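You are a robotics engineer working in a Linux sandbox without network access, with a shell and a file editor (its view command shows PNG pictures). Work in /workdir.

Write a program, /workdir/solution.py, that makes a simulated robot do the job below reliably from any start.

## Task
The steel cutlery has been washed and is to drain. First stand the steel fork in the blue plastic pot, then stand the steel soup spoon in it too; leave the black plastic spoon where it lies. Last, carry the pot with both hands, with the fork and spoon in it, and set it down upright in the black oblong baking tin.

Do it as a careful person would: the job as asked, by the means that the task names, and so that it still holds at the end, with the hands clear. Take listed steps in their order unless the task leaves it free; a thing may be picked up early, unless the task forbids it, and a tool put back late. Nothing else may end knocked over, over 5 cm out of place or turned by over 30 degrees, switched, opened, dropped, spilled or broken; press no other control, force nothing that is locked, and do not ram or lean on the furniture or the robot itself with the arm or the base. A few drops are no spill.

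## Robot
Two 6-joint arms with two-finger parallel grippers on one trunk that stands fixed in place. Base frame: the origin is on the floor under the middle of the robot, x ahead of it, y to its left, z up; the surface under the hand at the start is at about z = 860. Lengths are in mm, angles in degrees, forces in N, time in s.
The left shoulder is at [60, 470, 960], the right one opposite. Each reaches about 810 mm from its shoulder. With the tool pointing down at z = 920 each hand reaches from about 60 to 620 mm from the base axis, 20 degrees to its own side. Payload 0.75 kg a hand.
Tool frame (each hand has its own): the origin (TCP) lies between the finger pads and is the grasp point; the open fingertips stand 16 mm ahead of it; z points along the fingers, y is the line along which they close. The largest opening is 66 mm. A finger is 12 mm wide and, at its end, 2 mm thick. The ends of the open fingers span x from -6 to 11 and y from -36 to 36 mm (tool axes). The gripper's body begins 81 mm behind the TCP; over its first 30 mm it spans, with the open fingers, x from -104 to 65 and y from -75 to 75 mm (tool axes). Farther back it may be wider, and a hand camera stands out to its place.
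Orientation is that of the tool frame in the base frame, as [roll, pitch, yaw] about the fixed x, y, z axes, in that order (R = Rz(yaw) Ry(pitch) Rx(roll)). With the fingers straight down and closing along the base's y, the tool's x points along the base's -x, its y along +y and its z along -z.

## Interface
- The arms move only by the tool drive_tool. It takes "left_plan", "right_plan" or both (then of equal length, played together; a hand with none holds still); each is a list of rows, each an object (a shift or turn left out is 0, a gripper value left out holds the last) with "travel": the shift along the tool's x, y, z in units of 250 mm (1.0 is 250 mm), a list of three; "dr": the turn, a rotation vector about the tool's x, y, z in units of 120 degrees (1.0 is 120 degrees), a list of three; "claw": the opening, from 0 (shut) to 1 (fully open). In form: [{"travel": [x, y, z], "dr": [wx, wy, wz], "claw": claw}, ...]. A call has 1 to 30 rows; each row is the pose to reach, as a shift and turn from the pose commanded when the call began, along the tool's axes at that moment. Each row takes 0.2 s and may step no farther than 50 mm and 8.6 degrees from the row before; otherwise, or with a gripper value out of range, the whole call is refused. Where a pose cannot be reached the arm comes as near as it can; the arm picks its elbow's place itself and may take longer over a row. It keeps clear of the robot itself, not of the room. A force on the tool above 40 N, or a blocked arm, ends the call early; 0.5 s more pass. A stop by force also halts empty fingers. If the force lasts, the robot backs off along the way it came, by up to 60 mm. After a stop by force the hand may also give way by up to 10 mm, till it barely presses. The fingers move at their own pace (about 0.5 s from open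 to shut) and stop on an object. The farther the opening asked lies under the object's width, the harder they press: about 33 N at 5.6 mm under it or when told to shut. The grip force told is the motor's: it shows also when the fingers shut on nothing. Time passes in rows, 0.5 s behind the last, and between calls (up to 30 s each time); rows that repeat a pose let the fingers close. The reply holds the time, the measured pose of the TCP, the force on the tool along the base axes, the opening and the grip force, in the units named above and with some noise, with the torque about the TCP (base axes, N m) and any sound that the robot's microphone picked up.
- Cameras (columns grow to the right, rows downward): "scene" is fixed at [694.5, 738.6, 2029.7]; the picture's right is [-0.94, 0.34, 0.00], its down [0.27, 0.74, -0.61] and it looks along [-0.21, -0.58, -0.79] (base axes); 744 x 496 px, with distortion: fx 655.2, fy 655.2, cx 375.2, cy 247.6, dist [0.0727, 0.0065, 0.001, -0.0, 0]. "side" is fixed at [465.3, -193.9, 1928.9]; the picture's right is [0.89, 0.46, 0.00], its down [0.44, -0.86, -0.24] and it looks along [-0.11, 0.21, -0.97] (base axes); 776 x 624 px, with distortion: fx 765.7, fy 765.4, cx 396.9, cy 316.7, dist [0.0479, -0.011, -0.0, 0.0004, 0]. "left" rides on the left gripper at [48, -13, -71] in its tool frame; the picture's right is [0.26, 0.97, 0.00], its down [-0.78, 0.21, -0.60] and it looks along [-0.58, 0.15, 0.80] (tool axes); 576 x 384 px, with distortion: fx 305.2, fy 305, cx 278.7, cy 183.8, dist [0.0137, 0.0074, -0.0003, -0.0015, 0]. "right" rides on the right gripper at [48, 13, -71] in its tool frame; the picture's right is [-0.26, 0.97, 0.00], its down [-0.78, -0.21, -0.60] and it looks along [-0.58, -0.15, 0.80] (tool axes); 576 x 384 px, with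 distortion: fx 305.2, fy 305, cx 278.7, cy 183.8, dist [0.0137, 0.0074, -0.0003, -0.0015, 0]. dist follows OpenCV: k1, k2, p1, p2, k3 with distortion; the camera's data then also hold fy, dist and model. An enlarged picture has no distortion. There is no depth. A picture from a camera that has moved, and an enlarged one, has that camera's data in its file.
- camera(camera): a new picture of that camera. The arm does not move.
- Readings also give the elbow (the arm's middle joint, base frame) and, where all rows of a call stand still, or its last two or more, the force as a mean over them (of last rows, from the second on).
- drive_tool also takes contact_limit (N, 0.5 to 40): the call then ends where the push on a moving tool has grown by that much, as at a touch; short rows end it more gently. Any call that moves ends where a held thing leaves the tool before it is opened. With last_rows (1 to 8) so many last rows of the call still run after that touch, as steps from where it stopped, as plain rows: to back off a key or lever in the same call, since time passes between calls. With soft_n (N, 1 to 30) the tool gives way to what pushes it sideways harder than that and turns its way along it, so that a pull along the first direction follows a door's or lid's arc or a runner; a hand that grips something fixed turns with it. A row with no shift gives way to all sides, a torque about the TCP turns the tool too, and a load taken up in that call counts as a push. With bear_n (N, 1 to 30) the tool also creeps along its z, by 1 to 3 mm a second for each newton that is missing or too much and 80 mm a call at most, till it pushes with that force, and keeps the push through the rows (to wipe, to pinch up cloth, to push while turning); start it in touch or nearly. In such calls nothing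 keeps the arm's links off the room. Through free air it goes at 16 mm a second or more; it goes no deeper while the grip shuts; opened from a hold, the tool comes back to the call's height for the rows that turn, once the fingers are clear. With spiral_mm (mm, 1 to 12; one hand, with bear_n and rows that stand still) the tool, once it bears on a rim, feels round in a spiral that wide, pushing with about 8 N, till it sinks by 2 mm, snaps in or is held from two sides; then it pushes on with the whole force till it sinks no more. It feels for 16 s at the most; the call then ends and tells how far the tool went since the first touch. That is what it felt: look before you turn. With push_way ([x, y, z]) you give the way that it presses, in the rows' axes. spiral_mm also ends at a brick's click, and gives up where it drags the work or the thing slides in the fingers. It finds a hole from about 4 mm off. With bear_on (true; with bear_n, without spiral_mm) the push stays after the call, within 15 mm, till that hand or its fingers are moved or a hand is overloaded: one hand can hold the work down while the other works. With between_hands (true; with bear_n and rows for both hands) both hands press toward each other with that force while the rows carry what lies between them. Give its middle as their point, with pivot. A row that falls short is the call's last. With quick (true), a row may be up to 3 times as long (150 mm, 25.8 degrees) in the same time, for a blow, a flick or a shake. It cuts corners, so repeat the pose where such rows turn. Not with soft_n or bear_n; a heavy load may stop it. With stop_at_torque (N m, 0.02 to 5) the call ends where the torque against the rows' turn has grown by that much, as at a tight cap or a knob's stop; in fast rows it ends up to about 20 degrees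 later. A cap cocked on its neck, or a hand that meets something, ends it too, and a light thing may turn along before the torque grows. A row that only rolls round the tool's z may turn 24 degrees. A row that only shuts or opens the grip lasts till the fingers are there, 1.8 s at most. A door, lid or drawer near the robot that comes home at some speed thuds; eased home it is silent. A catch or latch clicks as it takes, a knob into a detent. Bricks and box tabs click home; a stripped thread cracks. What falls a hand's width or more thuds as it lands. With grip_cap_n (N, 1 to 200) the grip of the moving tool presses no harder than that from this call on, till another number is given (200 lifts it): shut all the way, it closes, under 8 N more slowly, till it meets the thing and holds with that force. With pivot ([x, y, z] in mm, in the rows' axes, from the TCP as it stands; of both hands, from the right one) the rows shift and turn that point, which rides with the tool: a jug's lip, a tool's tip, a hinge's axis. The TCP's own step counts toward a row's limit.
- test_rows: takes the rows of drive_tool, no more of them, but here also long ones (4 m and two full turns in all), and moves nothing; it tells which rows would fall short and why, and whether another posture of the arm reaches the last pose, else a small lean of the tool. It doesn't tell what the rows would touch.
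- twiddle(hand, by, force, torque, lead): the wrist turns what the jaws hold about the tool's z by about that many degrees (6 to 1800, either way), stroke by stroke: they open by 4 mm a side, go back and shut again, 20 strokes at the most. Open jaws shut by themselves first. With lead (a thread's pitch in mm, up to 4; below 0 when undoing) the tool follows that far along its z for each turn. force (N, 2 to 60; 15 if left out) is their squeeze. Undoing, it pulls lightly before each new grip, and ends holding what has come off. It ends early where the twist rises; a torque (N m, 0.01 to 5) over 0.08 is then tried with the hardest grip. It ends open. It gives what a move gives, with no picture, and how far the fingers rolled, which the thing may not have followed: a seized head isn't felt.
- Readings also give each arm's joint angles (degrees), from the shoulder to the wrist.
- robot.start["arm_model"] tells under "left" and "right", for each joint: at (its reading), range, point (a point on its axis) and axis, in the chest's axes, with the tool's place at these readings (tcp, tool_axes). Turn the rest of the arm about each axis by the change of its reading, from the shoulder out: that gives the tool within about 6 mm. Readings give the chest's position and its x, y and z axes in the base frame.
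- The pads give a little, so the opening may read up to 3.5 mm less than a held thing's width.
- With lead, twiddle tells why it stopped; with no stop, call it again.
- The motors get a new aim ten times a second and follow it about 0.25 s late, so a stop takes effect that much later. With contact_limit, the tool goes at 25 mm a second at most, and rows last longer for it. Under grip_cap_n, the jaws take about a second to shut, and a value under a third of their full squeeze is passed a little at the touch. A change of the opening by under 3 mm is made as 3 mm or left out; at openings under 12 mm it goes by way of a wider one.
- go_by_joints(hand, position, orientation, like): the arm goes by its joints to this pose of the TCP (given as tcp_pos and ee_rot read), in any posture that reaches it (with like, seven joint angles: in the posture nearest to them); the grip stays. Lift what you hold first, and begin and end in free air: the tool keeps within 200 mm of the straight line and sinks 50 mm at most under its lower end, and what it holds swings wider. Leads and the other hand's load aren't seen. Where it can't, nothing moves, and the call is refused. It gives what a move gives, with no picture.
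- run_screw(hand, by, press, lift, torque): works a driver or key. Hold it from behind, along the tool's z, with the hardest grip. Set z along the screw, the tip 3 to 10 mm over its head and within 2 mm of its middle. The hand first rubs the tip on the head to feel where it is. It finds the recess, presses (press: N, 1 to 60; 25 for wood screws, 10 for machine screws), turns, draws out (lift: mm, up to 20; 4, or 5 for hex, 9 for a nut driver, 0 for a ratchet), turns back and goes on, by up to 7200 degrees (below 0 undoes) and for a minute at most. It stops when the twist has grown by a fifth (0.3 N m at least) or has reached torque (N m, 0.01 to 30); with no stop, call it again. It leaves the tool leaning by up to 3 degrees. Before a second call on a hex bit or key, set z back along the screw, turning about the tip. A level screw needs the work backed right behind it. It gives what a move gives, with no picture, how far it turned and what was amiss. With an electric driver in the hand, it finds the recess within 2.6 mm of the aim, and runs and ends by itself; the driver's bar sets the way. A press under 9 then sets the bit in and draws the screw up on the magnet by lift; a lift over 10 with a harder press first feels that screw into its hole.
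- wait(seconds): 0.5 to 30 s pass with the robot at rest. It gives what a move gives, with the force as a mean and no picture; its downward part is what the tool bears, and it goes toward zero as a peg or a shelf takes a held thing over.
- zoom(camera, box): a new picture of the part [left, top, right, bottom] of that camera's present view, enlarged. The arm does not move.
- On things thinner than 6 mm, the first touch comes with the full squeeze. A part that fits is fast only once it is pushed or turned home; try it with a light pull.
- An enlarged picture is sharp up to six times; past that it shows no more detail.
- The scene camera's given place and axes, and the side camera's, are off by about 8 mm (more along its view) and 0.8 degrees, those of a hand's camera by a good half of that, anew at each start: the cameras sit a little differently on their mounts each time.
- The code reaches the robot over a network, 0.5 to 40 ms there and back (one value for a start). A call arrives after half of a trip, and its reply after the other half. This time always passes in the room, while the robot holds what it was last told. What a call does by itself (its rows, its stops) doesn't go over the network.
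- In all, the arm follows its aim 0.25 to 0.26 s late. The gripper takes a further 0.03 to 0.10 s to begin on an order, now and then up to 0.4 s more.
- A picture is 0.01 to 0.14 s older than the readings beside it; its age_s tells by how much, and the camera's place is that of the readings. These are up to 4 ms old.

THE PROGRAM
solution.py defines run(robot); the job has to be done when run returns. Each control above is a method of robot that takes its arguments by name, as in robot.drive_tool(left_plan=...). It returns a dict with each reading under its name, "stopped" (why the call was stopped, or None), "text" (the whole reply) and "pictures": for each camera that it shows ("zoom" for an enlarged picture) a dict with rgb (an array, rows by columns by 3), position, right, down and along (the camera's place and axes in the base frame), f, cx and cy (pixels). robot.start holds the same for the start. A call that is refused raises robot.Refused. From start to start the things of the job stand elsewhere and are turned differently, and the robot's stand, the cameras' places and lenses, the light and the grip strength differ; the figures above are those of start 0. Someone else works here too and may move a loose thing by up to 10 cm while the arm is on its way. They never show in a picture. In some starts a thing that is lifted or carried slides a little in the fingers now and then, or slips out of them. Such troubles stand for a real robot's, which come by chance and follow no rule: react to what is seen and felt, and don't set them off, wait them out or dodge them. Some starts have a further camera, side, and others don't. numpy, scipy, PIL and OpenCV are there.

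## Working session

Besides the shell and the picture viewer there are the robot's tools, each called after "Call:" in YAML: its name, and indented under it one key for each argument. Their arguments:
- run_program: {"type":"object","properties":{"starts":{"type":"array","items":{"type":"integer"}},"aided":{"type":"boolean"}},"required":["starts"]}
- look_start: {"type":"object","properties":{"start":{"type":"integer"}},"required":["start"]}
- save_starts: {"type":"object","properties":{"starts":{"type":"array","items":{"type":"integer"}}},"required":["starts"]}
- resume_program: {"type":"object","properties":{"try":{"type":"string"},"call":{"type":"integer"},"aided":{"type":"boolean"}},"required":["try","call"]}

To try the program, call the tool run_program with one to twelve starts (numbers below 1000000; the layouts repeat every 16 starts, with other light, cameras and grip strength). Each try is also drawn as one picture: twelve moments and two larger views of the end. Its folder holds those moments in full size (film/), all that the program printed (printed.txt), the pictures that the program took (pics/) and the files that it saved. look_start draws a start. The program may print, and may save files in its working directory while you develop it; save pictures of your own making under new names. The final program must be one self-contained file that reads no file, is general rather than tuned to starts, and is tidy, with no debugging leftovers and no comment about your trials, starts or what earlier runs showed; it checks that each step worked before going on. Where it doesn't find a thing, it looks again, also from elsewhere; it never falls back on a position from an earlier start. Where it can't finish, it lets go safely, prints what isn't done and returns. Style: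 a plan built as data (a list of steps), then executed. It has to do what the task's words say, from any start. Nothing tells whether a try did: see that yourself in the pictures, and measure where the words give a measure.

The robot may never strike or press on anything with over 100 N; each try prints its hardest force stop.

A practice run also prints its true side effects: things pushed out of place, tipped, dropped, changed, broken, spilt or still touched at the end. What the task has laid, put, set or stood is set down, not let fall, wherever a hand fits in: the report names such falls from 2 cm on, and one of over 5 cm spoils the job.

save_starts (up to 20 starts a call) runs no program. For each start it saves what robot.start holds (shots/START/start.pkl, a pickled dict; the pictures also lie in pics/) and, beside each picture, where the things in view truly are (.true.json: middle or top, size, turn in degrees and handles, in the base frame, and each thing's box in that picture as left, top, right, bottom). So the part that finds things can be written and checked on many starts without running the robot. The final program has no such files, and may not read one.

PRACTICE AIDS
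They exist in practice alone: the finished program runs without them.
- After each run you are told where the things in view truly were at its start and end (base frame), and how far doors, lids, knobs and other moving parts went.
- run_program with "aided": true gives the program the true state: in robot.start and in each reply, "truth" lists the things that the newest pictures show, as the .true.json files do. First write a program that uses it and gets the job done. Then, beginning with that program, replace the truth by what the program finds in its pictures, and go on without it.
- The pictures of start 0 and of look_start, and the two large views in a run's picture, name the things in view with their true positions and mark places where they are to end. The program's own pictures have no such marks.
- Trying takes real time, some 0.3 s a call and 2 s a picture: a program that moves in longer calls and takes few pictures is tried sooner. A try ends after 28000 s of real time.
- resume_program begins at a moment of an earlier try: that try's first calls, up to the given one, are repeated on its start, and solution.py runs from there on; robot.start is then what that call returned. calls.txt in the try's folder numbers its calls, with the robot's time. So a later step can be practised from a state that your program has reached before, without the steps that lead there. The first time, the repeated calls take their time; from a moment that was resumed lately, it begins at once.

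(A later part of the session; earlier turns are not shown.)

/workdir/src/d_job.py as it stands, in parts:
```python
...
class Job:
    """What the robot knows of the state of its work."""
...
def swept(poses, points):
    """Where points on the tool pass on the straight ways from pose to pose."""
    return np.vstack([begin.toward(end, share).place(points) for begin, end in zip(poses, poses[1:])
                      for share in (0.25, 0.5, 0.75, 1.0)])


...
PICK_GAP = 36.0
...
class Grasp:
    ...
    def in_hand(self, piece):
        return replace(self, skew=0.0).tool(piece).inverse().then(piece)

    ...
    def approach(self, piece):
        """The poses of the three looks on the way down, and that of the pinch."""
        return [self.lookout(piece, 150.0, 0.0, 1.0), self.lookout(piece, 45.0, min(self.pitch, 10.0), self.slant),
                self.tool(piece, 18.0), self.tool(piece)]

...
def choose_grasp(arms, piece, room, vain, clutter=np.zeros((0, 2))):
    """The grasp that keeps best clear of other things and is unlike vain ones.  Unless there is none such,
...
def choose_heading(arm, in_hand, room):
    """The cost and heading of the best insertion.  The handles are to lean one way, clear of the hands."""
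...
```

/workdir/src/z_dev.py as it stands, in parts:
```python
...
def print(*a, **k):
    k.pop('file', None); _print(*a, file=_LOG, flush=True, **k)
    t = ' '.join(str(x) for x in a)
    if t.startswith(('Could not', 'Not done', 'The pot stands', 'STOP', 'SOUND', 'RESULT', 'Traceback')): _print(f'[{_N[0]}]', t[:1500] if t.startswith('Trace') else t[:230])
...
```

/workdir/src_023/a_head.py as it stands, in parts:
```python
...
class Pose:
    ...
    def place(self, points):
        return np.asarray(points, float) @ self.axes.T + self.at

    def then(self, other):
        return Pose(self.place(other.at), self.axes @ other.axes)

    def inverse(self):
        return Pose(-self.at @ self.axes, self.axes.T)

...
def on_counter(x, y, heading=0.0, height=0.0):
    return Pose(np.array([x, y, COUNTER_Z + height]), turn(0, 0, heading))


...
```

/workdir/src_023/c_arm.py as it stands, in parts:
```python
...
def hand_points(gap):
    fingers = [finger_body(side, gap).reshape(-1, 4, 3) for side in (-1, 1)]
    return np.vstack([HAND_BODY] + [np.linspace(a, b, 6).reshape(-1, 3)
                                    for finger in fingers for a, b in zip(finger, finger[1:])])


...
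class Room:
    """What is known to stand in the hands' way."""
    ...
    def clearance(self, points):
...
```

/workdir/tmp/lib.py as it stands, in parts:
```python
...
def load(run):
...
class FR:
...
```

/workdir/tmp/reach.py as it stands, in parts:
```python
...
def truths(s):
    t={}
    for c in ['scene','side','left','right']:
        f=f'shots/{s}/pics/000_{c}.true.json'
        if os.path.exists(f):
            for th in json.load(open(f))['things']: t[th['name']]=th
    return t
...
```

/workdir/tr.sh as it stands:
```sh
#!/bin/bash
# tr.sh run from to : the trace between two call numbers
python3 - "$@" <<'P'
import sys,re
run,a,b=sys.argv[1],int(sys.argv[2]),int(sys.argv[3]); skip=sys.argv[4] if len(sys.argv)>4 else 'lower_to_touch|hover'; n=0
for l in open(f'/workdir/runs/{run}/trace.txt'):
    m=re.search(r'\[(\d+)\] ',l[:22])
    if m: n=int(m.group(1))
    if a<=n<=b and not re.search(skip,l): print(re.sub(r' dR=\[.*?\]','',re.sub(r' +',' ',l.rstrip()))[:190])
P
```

```bash
cd /workdir && ls runs | tail -20; ls runs/027_start3 runs/027_start3/film; ./tr.sh 027_start3 78 135; cat tmp/lib.py pic.py
```

```text
019_start19
019_start21
019_start24
019_start7
020_start24
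021_start24
022_start7
023_start19
023_start23
023_start24
023_start3
023_start40
023_start7
024_start7
025_start7
026_start7
027_start12
027_start23
027_start3
027_start40
runs/027_start3:
calls.txt
film
film.png
log.pkl
pics
printed.txt
solution.py
trace.txt

runs/027_start3/film:
00_0s.png
01_50s.png
02_78s.png
03_124s.png
04_182s.png
05_265s.png
06_388s.png
07_500s.png
08_591s.png
09_710s.png
10_786s.png
11_899s.png
 [78] best_of find_pot 1.00/0.98 [] -> <[ 361.2 -106.1 860. ] h-0 t0.1>
 [78] find_pot [] -> <[ 361.2 -106.1 860. ] h-0 t0.1>
 [79] recognise ['fork'] -> None
 [80] recognise ['fork'] -> None
 [81] recognise ['fork'] -> None
 [82] recognise ['fork'] -> None
 [83] recognise ['fork'] -> None
 [83] survey [] -> {pot: <[ 361.2 -106.1 860. ] h-0 t0.1>, tin: <[641.6 -25.4 860. ] h78 t0.0>}
 [83] new_over_rim [] -> 5110.98
== pick up the spoon
 [85] best_of find_pot 1.00/0.98 [] -> <[ 361.2 -106.2 860. ] h-0 t0.0>
 [85] find_pot [] -> <[ 361.2 -106.2 860. ] h-0 t0.0>
 [86] recognise ['spoon'] -> None
 [87] recognise ['spoon'] -> None
 [88] recognise ['spoon'] -> None
 [89] recognise ['spoon'] -> None
 [90] recognise ['spoon'] -> None
 [90] best_of find_pot 1.00/0.80 [] -> <[361.7 -96.9 859.9] h-0 t0.0>
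 [90] find_pot [] -> <[361.7 -96.9 859.9] h-0 t0.0>
 [91] recognise ['spoon'] -> None
 [92] recognise ['spoon'] -> None
 [93] recognise ['spoon'] -> None
 [94] recognise ['spoon'] -> None
 [95] recognise ['spoon'] -> None
[96] t=136.9 travel<viewpoints<survey l n=16 p=[ 190.1 200.4 1150.7] d=[0.1 0.4 0.7] F=[-2.2, 10.8, -11.8] gap=66.0 g=0.1
 [97] find_pot [] -> None
 [97] recognise ['spoon'] -> None
 [97] recognise ['spoon'] -> None
 [97] recognise ['spoon'] -> None
 [97] recognise ['spoon'] -> None
 [97] recognise ['spoon'] -> None
[98] t=144.6 travel<viewpoints<survey l n=24 p=[ 189.9 30.4 1151.3] d=[-0.1 0.4 1.3] F=[-4.3, 24.1, -16.7] gap=66.0 g=0.0
 [99] find_pot [] -> None
 [99] recognise ['spoon'] -> <[ 309.8 -127.8 868.6] h-38 t2.6>
[100] t=153.3 travel<park<survey l n=30 p=[ 131.3 303.7 1098.4] d=[ 11.3 -26.3 23.4] F=[2.6, -8.7, 8.6] gap=66.0 g=0.0
[101] t=155.4 travel<park<survey l n=8 p=[ 120.6 329.3 1076.1] d=[ 0.6 -0.7 1.1] F=[1.6, -8.5, 6.7] gap=66.0 g=0.0
 [102] survey [] -> {tin: <[641.5 -25.4 860. ] h78 t0.0>, spoon: <[ 309.8 -127.8 868.6] h-38 t2.6>, pot: <[ 361.2 -106.2 860. ] h-0 t0.0>}
 [102] choose_grasp [] -> Grasp(right s118 a-20)
[103] t=163.3 travel<home_in<pick_up r n=24 p=[ 346.1 -156. 1036. ] d=[-0.1 -0.1 1. ] F=[-10.8, -12.2, -5.8] gap=66.0 g=0.2
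 [104] recognise ['spoon'] -> None
 [104] recognise ['spoon'] -> None
 [104] recognise ['spoon'] -> None
 [104] recognise ['spoon'] -> None
Could not pick up the spoon: the spoon is not where it was seen.
== pick up the spoon
[105] t=165.9 move<rise<park r n=4 p=[ 346.2 -155.9 1060.3] d=[0. 0. 0.3] F=[-11.4, -12.6, -8.6] gap=66.0 g=0.1
[106] t=171.3 travel<park<survey r n=24 p=[ 120.5 -329.7 1075.6] d=[0.5 0.3 0.6] F=[5.3, 8.1, 6.2] gap=66.0 g=0.0
 [109] best_of find_pot 1.00/0.80 [] -> <[361.7 -96.9 859.9] h-0 t0.0>
 [109] find_pot [] -> <[361.7 -96.9 859.9] h-0 t0.0>
 [110] recognise ['spoon'] -> None
 [111] recognise ['spoon'] -> None
 [112] recognise ['spoon'] -> None
 [113] recognise ['spoon'] -> None
 [114] recognise ['spoon'] -> None
 [114] best_of find_pot 1.00/0.98 [] -> <[ 361.2 -106.2 860. ] h-0 t0.1>
 [114] find_pot [] -> <[ 361.2 -106.2 860. ] h-0 t0.1>
 [115] recognise ['spoon'] -> None
 [116] recognise ['spoon'] -> None
 [117] recognise ['spoon'] -> None
 [118] recognise ['spoon'] -> None
 [119] recognise ['spoon'] -> None
[120] t=181.7 travel<viewpoints<survey l n=16 p=[ 190.3 200.5 1149.9] d=[ 0.3 0.5 -0.1] F=[-1.4, 10.7, -12.2] gap=66.0 g=0.1
 [121] find_pot [] -> None
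 [121] recognise ['spoon'] -> None
 [121] recognise ['spoon'] -> None
 [121] recognise ['spoon'] -> None
 [121] recognise ['spoon'] -> None
 [121] recognise ['spoon'] -> None
[122] t=189.7 travel<viewpoints<survey l n=24 p=[ 190.3 29.6 1151.3] d=[ 0.3 -0.4 1.3] F=[2.3, -7.4, 9.1] gap=66.0 g=0.1
 [123] find_pot [] -> None
 [123] recognise ['spoon'] -> <[ 307.7 -126.6 870.9] h-37 t2.8>
[124] t=198.9 travel<park<survey l n=30 p=[ 131. 303.8 1099.2] d=[ 11. -26.2 24.2] F=[1.6, -8.6, 8.3] gap=66.0 g=0.1
[125] t=201.1 travel<park<survey l n=8 p=[ 120. 329.2 1075.7] d=[-0. -0.8 0.7] F=[1.4, -8.4, 8.8] gap=66.0 g=0.0
 [126] survey [] -> {tin: <[638.6 -20. 860. ] h77 t0.0>, spoon: <[ 307.7 -126.6 870.9] h-37 t2.8>, pot: <[361.7 -96.9 859.9] h-0 t0.0>}
 [126] choose_grasp [] -> Grasp(right s118 a-20)
[127] t=209.3 travel<home_in<pick_up r n=24 p=[ 344.2 -154.2 1038.4] d=[-0. 0.4 0.7] F=[-11.1, -11.5, -5.1] gap=66.0 g=0.1
 [128] recognise ['spoon'] -> <[ 291.5 -128. 863.7] h-33 t3.6>
 [128] choose_grasp [] -> Grasp(right s118 a-10)
STOP time: 214.5 | left_tcp_pos: [120.1, 330.0, 1074.7] | left_ee_rot: [179.9, 0.3, 113.1] | left_contact_force: [1.0, 0.5, 0.1] | left_wrist_torque: [0.08, 0.12, 0.01] | left_finger_gap: 66
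[131] t=214.5 move<settle<home_in r n=11 p=[ 383.7 -183.3 973.9] d=[-0.2 0.2 0.4] F=[1.1, 0.2, -8.6] gap=36.0 g=0.0
Could not pick up the spoon: stopped in row 10 (right hand): the force on the tool passed its limit at 40 N (the readings are from after the stop); the commanded pose is now the measured one
== pick up the spoon
[132] t=216.2 move<rise<park r n=6 p=[ 382.2 -184.1 1069. ] d=[-1.7 -0.6 9. ] F=[-12.0, -8.9, -8.2] gap=36.0 g=0.0
[133] t=221.6 travel<park<survey r n=24 p=[ 117.8 -330.1 1078.7] d=[-2.2 -0.1 3.7] F=[4.6, 8.7, 5.6] gap=36.0 g=0.0
 TRUTH [135] fork ([406.0, -163.0, 870.0], 92.0, 179) [864.0, 876.0]
 TRUTH [135] cutlery pot ([401.0, -87.0, 903.0], -163.0, 87) [834.0, 971.0]
import sys,pickle,json,time,glob,os
os.chdir('/workdir')
exec(''.join(open(f'src/{n}.py').read() for n in ('a_head','b_vision','c_arm','d_job')))
np.set_printoptions(precision=1,suppress=True,linewidth=190)
def load(run):
    d=f'runs/{run}'; start,log=pickle.load(open(d+'/log.pkl','rb'))
    files=sorted(glob.glob(d+'/pics/*.png'),key=lambda f:int(os.path.basename(f).split('_')[0]))
    rd=lambda f: cv2.imread(f)[...,::-1].copy()
    for c,p in start['pictures'].items(): p['rgb']=rd(f'{d}/pics/000_{c}.png')
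    files=[f for f in files if not os.path.basename(f).startswith('000_')]
    i=0
    for n,k,r in log:
        if isinstance(r,dict) and r.get('pictures'):
            for c,p in r['pictures'].items():
                assert files[i].endswith(c+'.png'),(files[i],c); p['rgb']=rd(files[i]); p['file']=files[i]; i+=1
    return start,[None]+log
class FR:
    class Refused(Exception): pass
    def __init__(s,start): s.start=start
def view_at(start,log,n,rig=None):
    """the view of call n as the program had it"""
    rig=rig or Rig(FR(start)); v=None
    for name,k,r in log[1:n+1]:
        if not isinstance(r,dict): continue
        if 'left_tcp_pos' in r:
            for a in rig.arms.values(): a.read(r)
        if name=='camera' and k['camera'] in HANDS and (len(rig.mount_errors[k['camera']])<5 or r is log[n][2]): v=rig.hand_view(rig.arms[k['camera']],r['pictures'][k['camera']])
    name,k,r=log[n]
    if not(name=='camera' and k['camera'] in HANDS): v=View(list(r['pictures'].values())[0])
    return v,rig
def truth_at(start,log,n):
    t={}
    for r in [start]+[x[2] for x in log[1:n+1]]:
        if isinstance(r,dict):
            for th in r.get('truth') or []: t[th['name']]=th
    return t
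def draw(v,items=(),mask=True,scale=1):
    im=v.rgb[...,::-1].astype(np.uint8).copy()
    if mask:
        cs,_=cv2.findContours((v.clear<.5).astype(np.uint8),cv2.RETR_LIST,cv2.CHAIN_APPROX_NONE); cv2.drawContours(im,cs,-1,(255,0,255),1)
    im=cv2.resize(im,None,fx=scale,fy=scale)
    for pts,col in items:
        for p in v.project(pts): cv2.circle(im,(int((p[0]+.5)*scale),int((p[1]+.5)*scale)),1,col,-1)
    return im
def sheet(ims,cols,out,w=576):
    ims=[cv2.resize(i,(w,int(i.shape[0]*w/i.shape[1]))) for i in ims]; h=max(i.shape[0] for i in ims)
    ims=[np.pad(i,((0,h-i.shape[0]),(0,0),(0,0))) for i in ims]
    while len(ims)%cols: ims.append(np.zeros_like(ims[0]))
    cv2.imwrite(out,np.vstack([np.hstack(ims[i:i+cols]) for i in range(0,len(ims),cols)]))
"""pic.py cols width run:call[,call..] ... -> tmp/a.png ; call ranges a-b give all hand pictures, a+b all pictures"""
import sys; sys.path.insert(0,'/workdir/tmp')
from lib import *
ims=[]
for a in sys.argv[3:]:
    run,calls=a.split(':'); start,log=load(run)
    ns=[]
    for c in calls.split(','):
        if '-' in c: lo,hi=map(int,c.split('-')); ns+=[n for n in range(lo,min(hi+1,len(log))) if log[n][0]=='camera' and log[n][1]['camera'] in HANDS]
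        elif '+' in c: lo,hi=map(int,c.split('+')); ns+=[n for n in range(lo,min(hi+1,len(log))) if log[n][0] in('camera','zoom')]
        else: ns.append(int(c))
    for n in ns:
        im=list(log[n][2]['pictures'].values())[0]['rgb'][...,::-1].copy(); cv2.putText(im,f'{run}:{n}',(5,22),0,.7,(0,255,0),2); ims.append(im)
sheet(ims,int(sys.argv[1]),'tmp/a.png',int(sys.argv[2]))
```

```bash
cd /workdir && python3 pic.py 3 640 027_start3:84,85,86,104,123,128,129,130,91 && grep -n TRUTH runs/027_start3/trace.txt | head -40
```

```text
5:      TRUTH [6] fork ([309.0, 127.0, 863.0], 104.0, 1) [857.0, 868.0]
6:      TRUTH [6] cutlery pot ([302.0, -37.0, 918.0], -100.0, 0) [860.0, 975.0]
7:      TRUTH [6] soup spoon ([366.0, -187.0, 863.0], -35.0, 1) [857.0, 868.0]
8:      TRUTH [6] pie tin ([646.0, -33.0, 877.0], 78.0, 0) [860.0, 895.0]
9:      TRUTH [6] salad spoon ([380.0, 300.0, 863.0], -90.0, 1) [857.0, 868.0]
17:      TRUTH [11] cutlery pot ([347.0, -91.0, 918.0], -100.0, 0) [860.0, 975.0]
20:      TRUTH [12] cutlery pot ([365.0, -113.0, 918.0], -100.0, 0) [860.0, 975.0]
56:      TRUTH [47] fork ([309.0, 125.0, 976.0], 106.0, 4) [965.0, 986.0]
59:      TRUTH [49] fork ([308.0, -229.0, 1119.0], 179.0, 41) [1053.0, 1184.0]
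63:      TRUTH [51] fork ([397.0, -114.0, 1081.0], 176.0, 71) [990.0, 1173.0]
67:      TRUTH [53] fork ([397.0, -115.0, 1037.0], 176.0, 72) [946.0, 1129.0]
86:      TRUTH [70] fork ([397.0, -119.0, 952.0], 177.0, 70) [861.0, 1043.0]
93:      TRUTH [77] fork ([384.0, -116.0, 941.0], -178.0, 57) [859.0, 1022.0]
94:      TRUTH [77] cutlery pot ([364.0, -113.0, 918.0], -100.0, 0) [860.0, 975.0]
179:      TRUTH [135] fork ([406.0, -163.0, 870.0], 92.0, 179) [864.0, 876.0]
180:      TRUTH [135] cutlery pot ([401.0, -87.0, 903.0], -163.0, 87) [834.0, 971.0]
```

View /workdir/tmp/a.png

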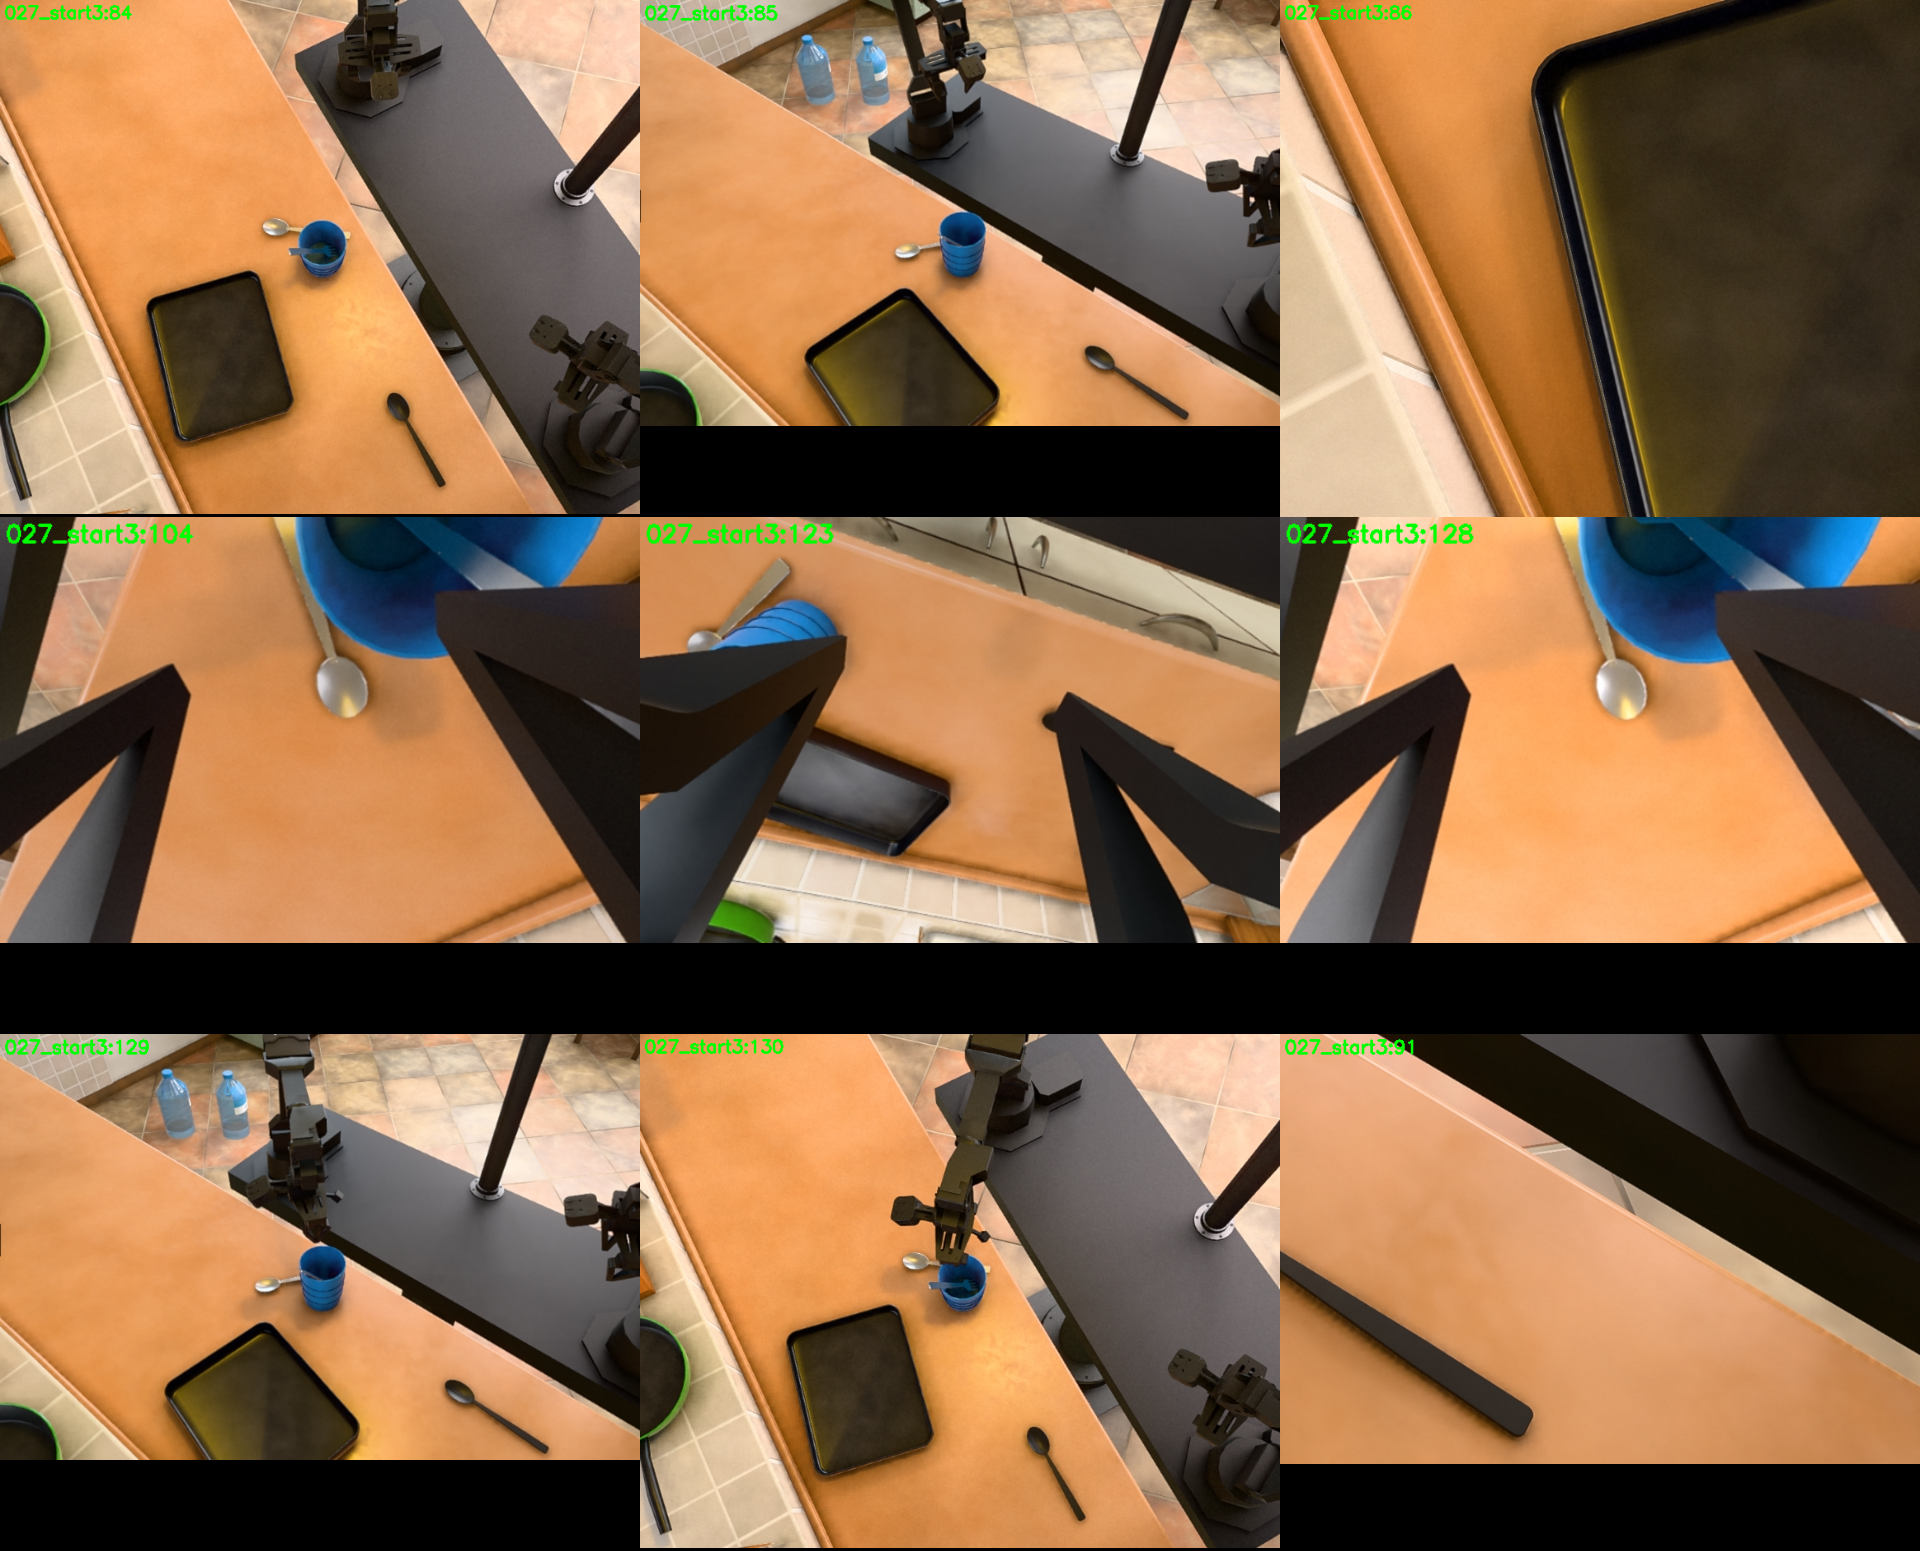

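```bash
cd /workdir && cat tmp/tp3.py tmp/reach.py tmp/resume_tail.py; time python3 tmp/tp3.py
```

```text
import sys; sys.path.insert(0,'/workdir/tmp')
from lib import *
def truths(s):
    t={}
    for c in ['scene','side','left','right']:
        for th in json.load(open(f'shots/{s}/pics/000_{c}.true.json'))['things']: t[th['name']]=th
    return t
ims=[]
for s in range(16):
    r=FR(pickle.load(open(f'shots/{s}/start.pkl','rb'))); t=truths(s); job=Job(r); rig=job.rig
    room=job.room=Room(on_counter(*t['cutlery pot']['centre'][:2]),on_counter(*t['pie tin']['centre'][:2],t['pie tin']['yaw']))
    o=f'{s:2d} '
    for k,n in (('fork','fork'),('spoon','soup spoon')):
        piece=on_counter(*t[n]['centre'][:2],t[n]['yaw'],5).then(Pose(np.array([-95.,0,0])))
        t0=time.time(); g=choose_grasp(rig.arms.values(),piece,room,[]); ih=g.in_hand(piece); arm=g.arm
        c,h=choose_heading(g.arm,ih,room)
        o+=f'| {g.arm.hand[0]} s{g.along} a{g.pitch:3d} H{h} c{c:.1f} {time.time()-t0:.1f}s '
        job.held=Held(k,arm,ih); arm.gap=11.5; ins=insertion(ih,room.pot,h,len(room.standing))
        v=rig.hand_view(arm,r.start['pictures'][arm.hand]).without([arm.pose.then(ih).place(part) for part in PIECE_PARTS[k]],4)
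        L=pot_lookout(job,v,ins[0],h)
        marks=room.pot.place(np.vstack([ring(POT_RADIUS + 28.0, POT_HEIGHT, 48), POT_BODY[::4]]))
        seen=sample(v.clear,v.project(arm.pose.then(L.inverse()).place(marks))[None]).mean()
        o+=f'L{middle_of(L.then(ih))} seen {seen:.2f} wait {arm.leeway([mirrored_pose(arm,*WAIT,-67.)]):.0f}'
        room.standing[k]=h; arm.gap=66
    print(o)
import sys; sys.path.insert(0,'/workdir/tmp')
from lib import *
def truths(s):
    t={}
    for c in ['scene','side','left','right']:
        f=f'shots/{s}/pics/000_{c}.true.json'
        if os.path.exists(f):
            for th in json.load(open(f))['things']: t[th['name']]=th
    return t
if __name__=='__main__':
  for s in range(16):
    r=FR(pickle.load(open(f'shots/{s}/start.pkl','rb'))); t=truths(s); job=Job(r); rig=job.rig
    pot=on_counter(*t['cutlery pot']['centre'][:2]); tin=on_counter(*t['pie tin']['centre'][:2],t['pie tin']['yaw'])
    grid=np.array(list(product(np.linspace(-1,1,21),np.linspace(-1,1,21))))
    pl=tin.place(np.pad(grid*SPOT_RANGE,((0,0),(0,1))))
    L,R=rig.arms.values()
    dl,dr=(norm((pl-a.shoulder)[:,:2]) for a in (L,R))
    i=np.maximum(dl,dr).argmin()
    print(s,'pot',pot.at[:2],'tin',tin.at[:2],round(tin.heading),'best',pl[i,:2],round(dl[i]),round(dr[i]),'| pot dist',[round(norm((pot.at-a.shoulder)[:2])) for a in (L,R)])
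  print(L.upper,L.fore,L.tool,L.shoulder,R.shoulder,L.limits)

# ---- resume harness (dev only)
import glob as _glob
_full_run = run
def run(robot):
    class Shim:
        def __init__(s):
            s.start = dict(robot.start); s.start['arm_model'] = _MODEL
            s.start['pictures'] = {}
            for c in _CAMS:
                s.start['pictures'].update(robot.camera(camera=c)['pictures'])
            s.start.update({k: v for k, v in robot.wait(seconds=0.5).items() if k != 'pictures'})
        def __getattr__(s, n): return getattr(robot, n)
    init = Job.__init__
    def init2(job, r):
        init(job, r); job.room.standing = dict(_STANDING)
        for arm in job.rig.arms.values():
            arm.command_for(arm.aim); job.rig.anchor(arm)
    Job.__init__ = init2
    _full_run(Shim())
 0 | l s42 a 10 H0 c0.0 0.0s L[ 258.8  177.  1131.1] seen 0.74 wait 24| r s42 a  0 H45 c1.9 0.2s L[ 291.4  -66.  1121.4] seen 0.41 wait 24
 1 | l s49 a  0 H0 c0.0 0.3s L[ 310.5  220.  1136.5] seen 0.83 wait 24| l s42 a 20 H0 c0.0 0.4s L[ 277.1  220.  1122.3] seen 0.76 wait 24
 2 | l s42 a 10 H0 c0.0 0.0s L[ 312.8  170.  1131.1] seen 0.58 wait 24| r s42 a  0 H45 c1.8 0.4s L[ 383.4   15.  1146.3] seen 0.29 wait 24
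 3 | l s42 a-10 H-15 c1.8 0.7s L[ 268.7   96.1 1139.5] seen 0.54 wait 24| r s42 a  0 H0 c0.6 0.9s L[ 319.6 -127.  1149.7] seen 0.33 wait 24
 4 | l s42 a 10 H-15 c0.7 0.1s L[ 277.7  145.2 1131.1] seen 0.70 wait 24| r s42 a 10 H30 c1.8 0.3s L[ 290.  -176.7 1121.7] seen 0.77 wait 24
 5 | l s28 a 40 H0 c0.0 0.8s L[ 252.6  252.  1127.7] seen 0.74 wait 24| r s49 a  0 H60 c3.5 1.0s L[ 281.2  100.1 1146.3] seen 0.27 wait 24
 6 | l s42 a  0 H0 c0.0 0.1s L[ 276.1  170.  1130.5] seen 0.84 wait 24| r s42 a  0 H45 c2.0 0.5s L[ 306.4  -73.  1121.4] seen 0.49 wait 24
 7 | l s28 a 20 H-15 c0.7 0.7s L[ 277.7  194.4 1126.1] seen 0.71 wait 24| r s42 a  0 H30 c2.1 0.5s L[ 288.4 -125.9 1121.4] seen 0.57 wait 24
 8 | l s42 a  0 H0 c0.0 0.1s L[ 277.1  170.  1130.5] seen 0.84 wait 24| r s42 a  0 H45 c2.0 0.4s L[ 265.   -30.6 1121.4] seen 0.59 wait 24
 9 | l s42 a 10 H0 c0.0 0.0s L[ 273.8  223.  1131.1] seen 0.73 wait 24| r s42 a-10 H45 c3.4 1.0s L[ 428.2   16.9 1149.4] seen 0.31 wait 24
10 | l s42 a 10 H0 c0.0 0.0s L[ 272.8  249.  1131.1] seen 0.69 wait 24| r s42 a-10 H45 c5.9 1.5s L[ 363.5  -63.3 1129.4] seen 0.88 wait 24
11 | l s42 a 10 H0 c0.0 0.0s L[ 253.8  219.  1142.8] seen 0.83 wait 24| r s42 a  0 H45 c2.1 0.4s L[ 258.1  -87.6 1121.4] seen 0.64 wait 24
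12 | l s42 a 10 H0 c0.0 0.0s L[ 278.5  117.  1122. ] seen 0.73 wait 24| l s42 a 10 H0 c0.0 0.0s L[ 285.5  117.  1121.7] seen 0.70 wait 24
13 | l s42 a 10 H0 c0.0 0.0s L[ 289.8  170.  1131.1] seen 0.83 wait 24| r s42 a  0 H30 c1.5 0.3s L[ 280.2 -130.6 1130.9] seen 0.70 wait 24
14 | l s42 a 10 H0 c0.0 0.0s L[ 390.2  140.  1148.3] seen 0.40 wait 24| r s42 a  0 H30 c1.6 0.4s L[ 301.4 -125.9 1121.4] seen 0.67 wait 24
15 | l s42 a  0 H-30 c1.3 0.3s L[ 306.6  136.4 1130.5] seen 0.68 wait 24| l s42 a  0 H-45 c0.7 0.3s L[ 305.4   75.  1121.4] seen 0.42 wait 24
real	0m23.774s
user	0m23.566s
sys	0m0.188s
```

```bash
cd /workdir && cat > tmp/tp5.py <<'E'
import sys; sys.path.insert(0,'/workdir/tmp')
from reach import *
for s in range(16):
    r=FR(pickle.load(open(f'shots/{s}/start.pkl','rb'))); t=truths(s); job=Job(r); rig=job.rig
    room=job.room=Room(on_counter(*t['cutlery pot']['centre'][:2]),on_counter(*t['pie tin']['centre'][:2],t['pie tin']['yaw']))
    o=f'{s:2d} pot {room.pot.at[:2]}'
    for k,n in (('fork','fork'),('spoon','soup spoon')):
        piece=on_counter(*t[n]['centre'][:2],t[n]['yaw'],5).then(Pose(np.array([-95.,0,0])))
        g=choose_grasp(rig.arms.values(),piece,room,[]); ih=g.in_hand(piece); arm=g.arm
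        c,h=choose_heading(g.arm,ih,room)
        pts=swept(g.approach(piece),hand_points(PICK_GAP))
        o+=f'| {g.arm.hand[0]} s{g.along} a{g.pitch:3d} sk{g.skew} sl{g.slant} clr pot {replace(room,tin=None).clearance(pts).min():.0f} tin {Room(tin=room.tin).clearance(pts).min():.0f} potinpiece {piece.inverse().place(room.pot.at)[:2]} h{piece.heading:.0f}'
        room.standing[k]=h
    print(o)
E
python3 tmp/tp5.py; grep -h "choose_grasp" runs/0{19,20,21,23,27}_*/trace.txt | awk '{print $5,$6,$7}' | sort | uniq -c
```

```text
 0 pot [372.  57.]| l s42 a 10 sk0 sl1 clr pot 54 tin 145 potinpiece [218.  78.] h-90| r s42 a  0 sk0 sl1 clr pot 24 tin 98 potinpiece [-104.   -20.4] h-97
 1 pot [374. 100.]| l s49 a  0 sk0 sl0 clr pot 14 tin 131 potinpiece [-52.2 -72. ] h102| l s42 a 20 sk0 sl0 clr pot 32 tin 153 potinpiece [-148.2   29.2] h-107
 2 pot [376.  50.]| l s42 a 10 sk0 sl1 clr pot 74 tin 161 potinpiece [233.7  94.6] h-89| r s42 a  0 sk0 sl1 clr pot 28 tin 144 potinpiece [218.3  73.6] h15
 3 pot [302. -37.]| l s42 a-10 sk0 sl0 clr pot 14 tin 164 potinpiece [-62.4  46.5] h104| r s42 a  0 sk0 sl0 clr pot 10 tin 119 potinpiece [-43.5  86.2] h-35
 4 pot [356.   0.]| l s42 a 10 sk0 sl1 clr pot 45 tin 146 potinpiece [ 154.7 -108.1] h-4| r s42 a 10 sk0 sl1 clr pot 101 tin 125 potinpiece [133.  200.4] h-2
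 5 pot [265. 132.]| l s28 a 40 sk-11 sl1 clr pot 14 tin 159 potinpiece [  17.5 -111.6] h-12| r s49 a  0 sk0 sl1 clr pot 184 tin 62 potinpiece [ 169.5 -287.8] h174
 6 pot [387.  50.]| l s42 a  0 sk0 sl1 clr pot 21 tin 144 potinpiece [ -25.7 -137.8] h86| r s42 a  0 sk0 sl1 clr pot 81 tin 60 potinpiece [290.1  25.4] h75
 7 pot [353.  50.]| l s28 a 20 sk11 sl1 clr pot 18 tin 31 potinpiece [ 42.3 127.8] h-171| r s42 a  0 sk0 sl1 clr pot 99 tin 200 potinpiece [ 70.4 223.2] h-15
 8 pot [388.  50.]| l s42 a  0 sk0 sl0 clr pot 27 tin 95 potinpiece [-30.6 128.7] h173| r s42 a  0 sk0 sl1 clr pot 86 tin 174 potinpiece [295.2 -31. ] h88
 9 pot [387. 103.]| l s42 a 10 sk0 sl1 clr pot 37 tin 122 potinpiece [172.  93.] h-90| r s42 a-10 sk0 sl1 clr pot 91 tin 78 potinpiece [-176.5   -5.7] h-95
10 pot [386. 129.]| l s42 a 10 sk0 sl1 clr pot 26 tin 121 potinpiece [146.  83.] h-90| r s42 a-10 sk0 sl1 clr pot 99 tin 74 potinpiece [331.3  32.8] h92
11 pot [275.  99.]| l s42 a 10 sk0 sl1 clr pot 59 tin 200 potinpiece [ 146.9 -125.3] h-28| r s42 a  0 sk0 sl1 clr pot 156 tin 131 potinpiece [ 187.6 -240.7] h169
12 pot [381. 177.]| l s42 a 10 sk0 sl1 clr pot 29 tin 137 potinpiece [148.  87.] h-90| l s42 a 10 sk0 sl1 clr pot 36 tin 173 potinpiece [-169.7   11.7] h-112
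13 pot [353.  50.]| l s42 a 10 sk0 sl1 clr pot 48 tin 186 potinpiece [ 138.6 -115.3] h10| r s42 a  0 sk0 sl1 clr pot 37 tin 114 potinpiece [-147.     3.5] h-104
14 pot [366.  50.]| l s42 a 10 sk0 sl1 clr pot 28 tin 66 potinpiece [ 54.6 152.1] h-154| r s42 a  0 sk0 sl1 clr pot 61 tin 159 potinpiece [269.4  16.5] h67
15 pot [386. -48.]| l s42 a  0 sk0 sl1 clr pot 129 tin 149 potinpiece [ 45.4 253.1] h-169| l s42 a  0 sk0 sl1 clr pot 36 tin 196 potinpiece [  35.4 -159.5] h77
      2 Grasp(left s118 a-20)
      4 Grasp(left s28 a20)
      2 Grasp(left s28 a40)
      4 Grasp(left s35 a30)
      8 Grasp(left s42 a-10)
     18 Grasp(left s42 a0)
     10 Grasp(left s42 a10)
      4 Grasp(left s42 a30)
      2 Grasp(right s118 a-10)
      2 Grasp(right s118 a-20)
      1 Grasp(right s118 a0)
      1 Grasp(right s35 a-10)
      4 Grasp(right s42 a-10)
     15 Grasp(right s42 a0)
      2 Grasp(right s42 a10)
      2 Grasp(right s42 a30)
     10 Grasp(right s49 a0)grep: runs/020_*/trace.txt: No such file or directory
grep: runs/021_*/trace.txt: No such file or directory
```

```bash
cd /workdir && for d in runs/0{1[1-9],2[0-7]}_start{1,3,5,19,21,7,23}; do [ -f $d/trace.txt ] || continue; echo "$d: $(grep -E 'TRUTH.*cutlery pot|== take the pot' $d/trace.txt | sed '/== take/,$d' | sed -E 's/.*TRUTH \[([0-9]+)\] cutlery pot \(\[([-0-9]+)\.0, ([-0-9]+)\.0, [0-9.]+\], [-0-9.]+, ([0-9]+).*/\1:(\2,\3,t\4)/' | tr '\n' ' ')"; done
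```

```text
runs/011_start1: 6:(374,100,t0) 19:(374,100,t0) 28:(380,100,t0) 
runs/011_start3: 6:(302,-37,t0) 11:(399,-31,t0) 61:(404,-30,t2) 64:(402,-31,t0) 
runs/012_start3: 6:(302,-37,t0) 65:(306,-36,t2) 72:(304,-37,t0) 177:(302,-44,t0) 254:(303,-45,t0) 
runs/015_start3: 6:(302,-37,t0) 71:(300,-32,t0) 
runs/018_start3: 6:(302,-37,t0) 49:(307,-36,t4) 56:(302,-36,t0) 125:(295,-35,t0) 132:(304,-35,t0) 
runs/011_start5: 6:(265,132,t0) 
runs/012_start5: 5:(265,132,t0) 
runs/019_start19: 7:(302,-37,t0) 169:(303,-37,t0) 176:(303,-36,t0) 
runs/019_start21: 5:(265,132,t0) 
runs/011_start7: 6:(353,50,t0) 58:(353,51,t0) 61:(354,51,t0) 120:(363,43,t0) 
runs/012_start7: 5:(353,50,t0) 
runs/014_start7: 
runs/018_start7: 5:(353,50,t0) 138:(354,50,t0) 
runs/019_start7: 5:(353,50,t0) 
runs/023_start3: 6:(302,-37,t0) 52:(313,-35,t0) 59:(313,-28,t0) 167:(313,-29,t0) 
runs/027_start3: 6:(302,-37,t0) 11:(347,-91,t0) 12:(365,-113,t0) 77:(364,-113,t0) 135:(401,-87,t87) 
runs/023_start19: 7:(302,-37,t0) 143:(303,-36,t0) 
runs/023_start7: 5:(353,50,t0) 140:(353,51,t0) 
runs/024_start7: 
runs/025_start7: 
runs/026_start7: 
runs/023_start23: 6:(353,50,t0) 163:(355,48,t0) 
runs/027_start23: 6:(353,50,t0) 161:(357,51,t0) 168:(359,50,t0) 
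```

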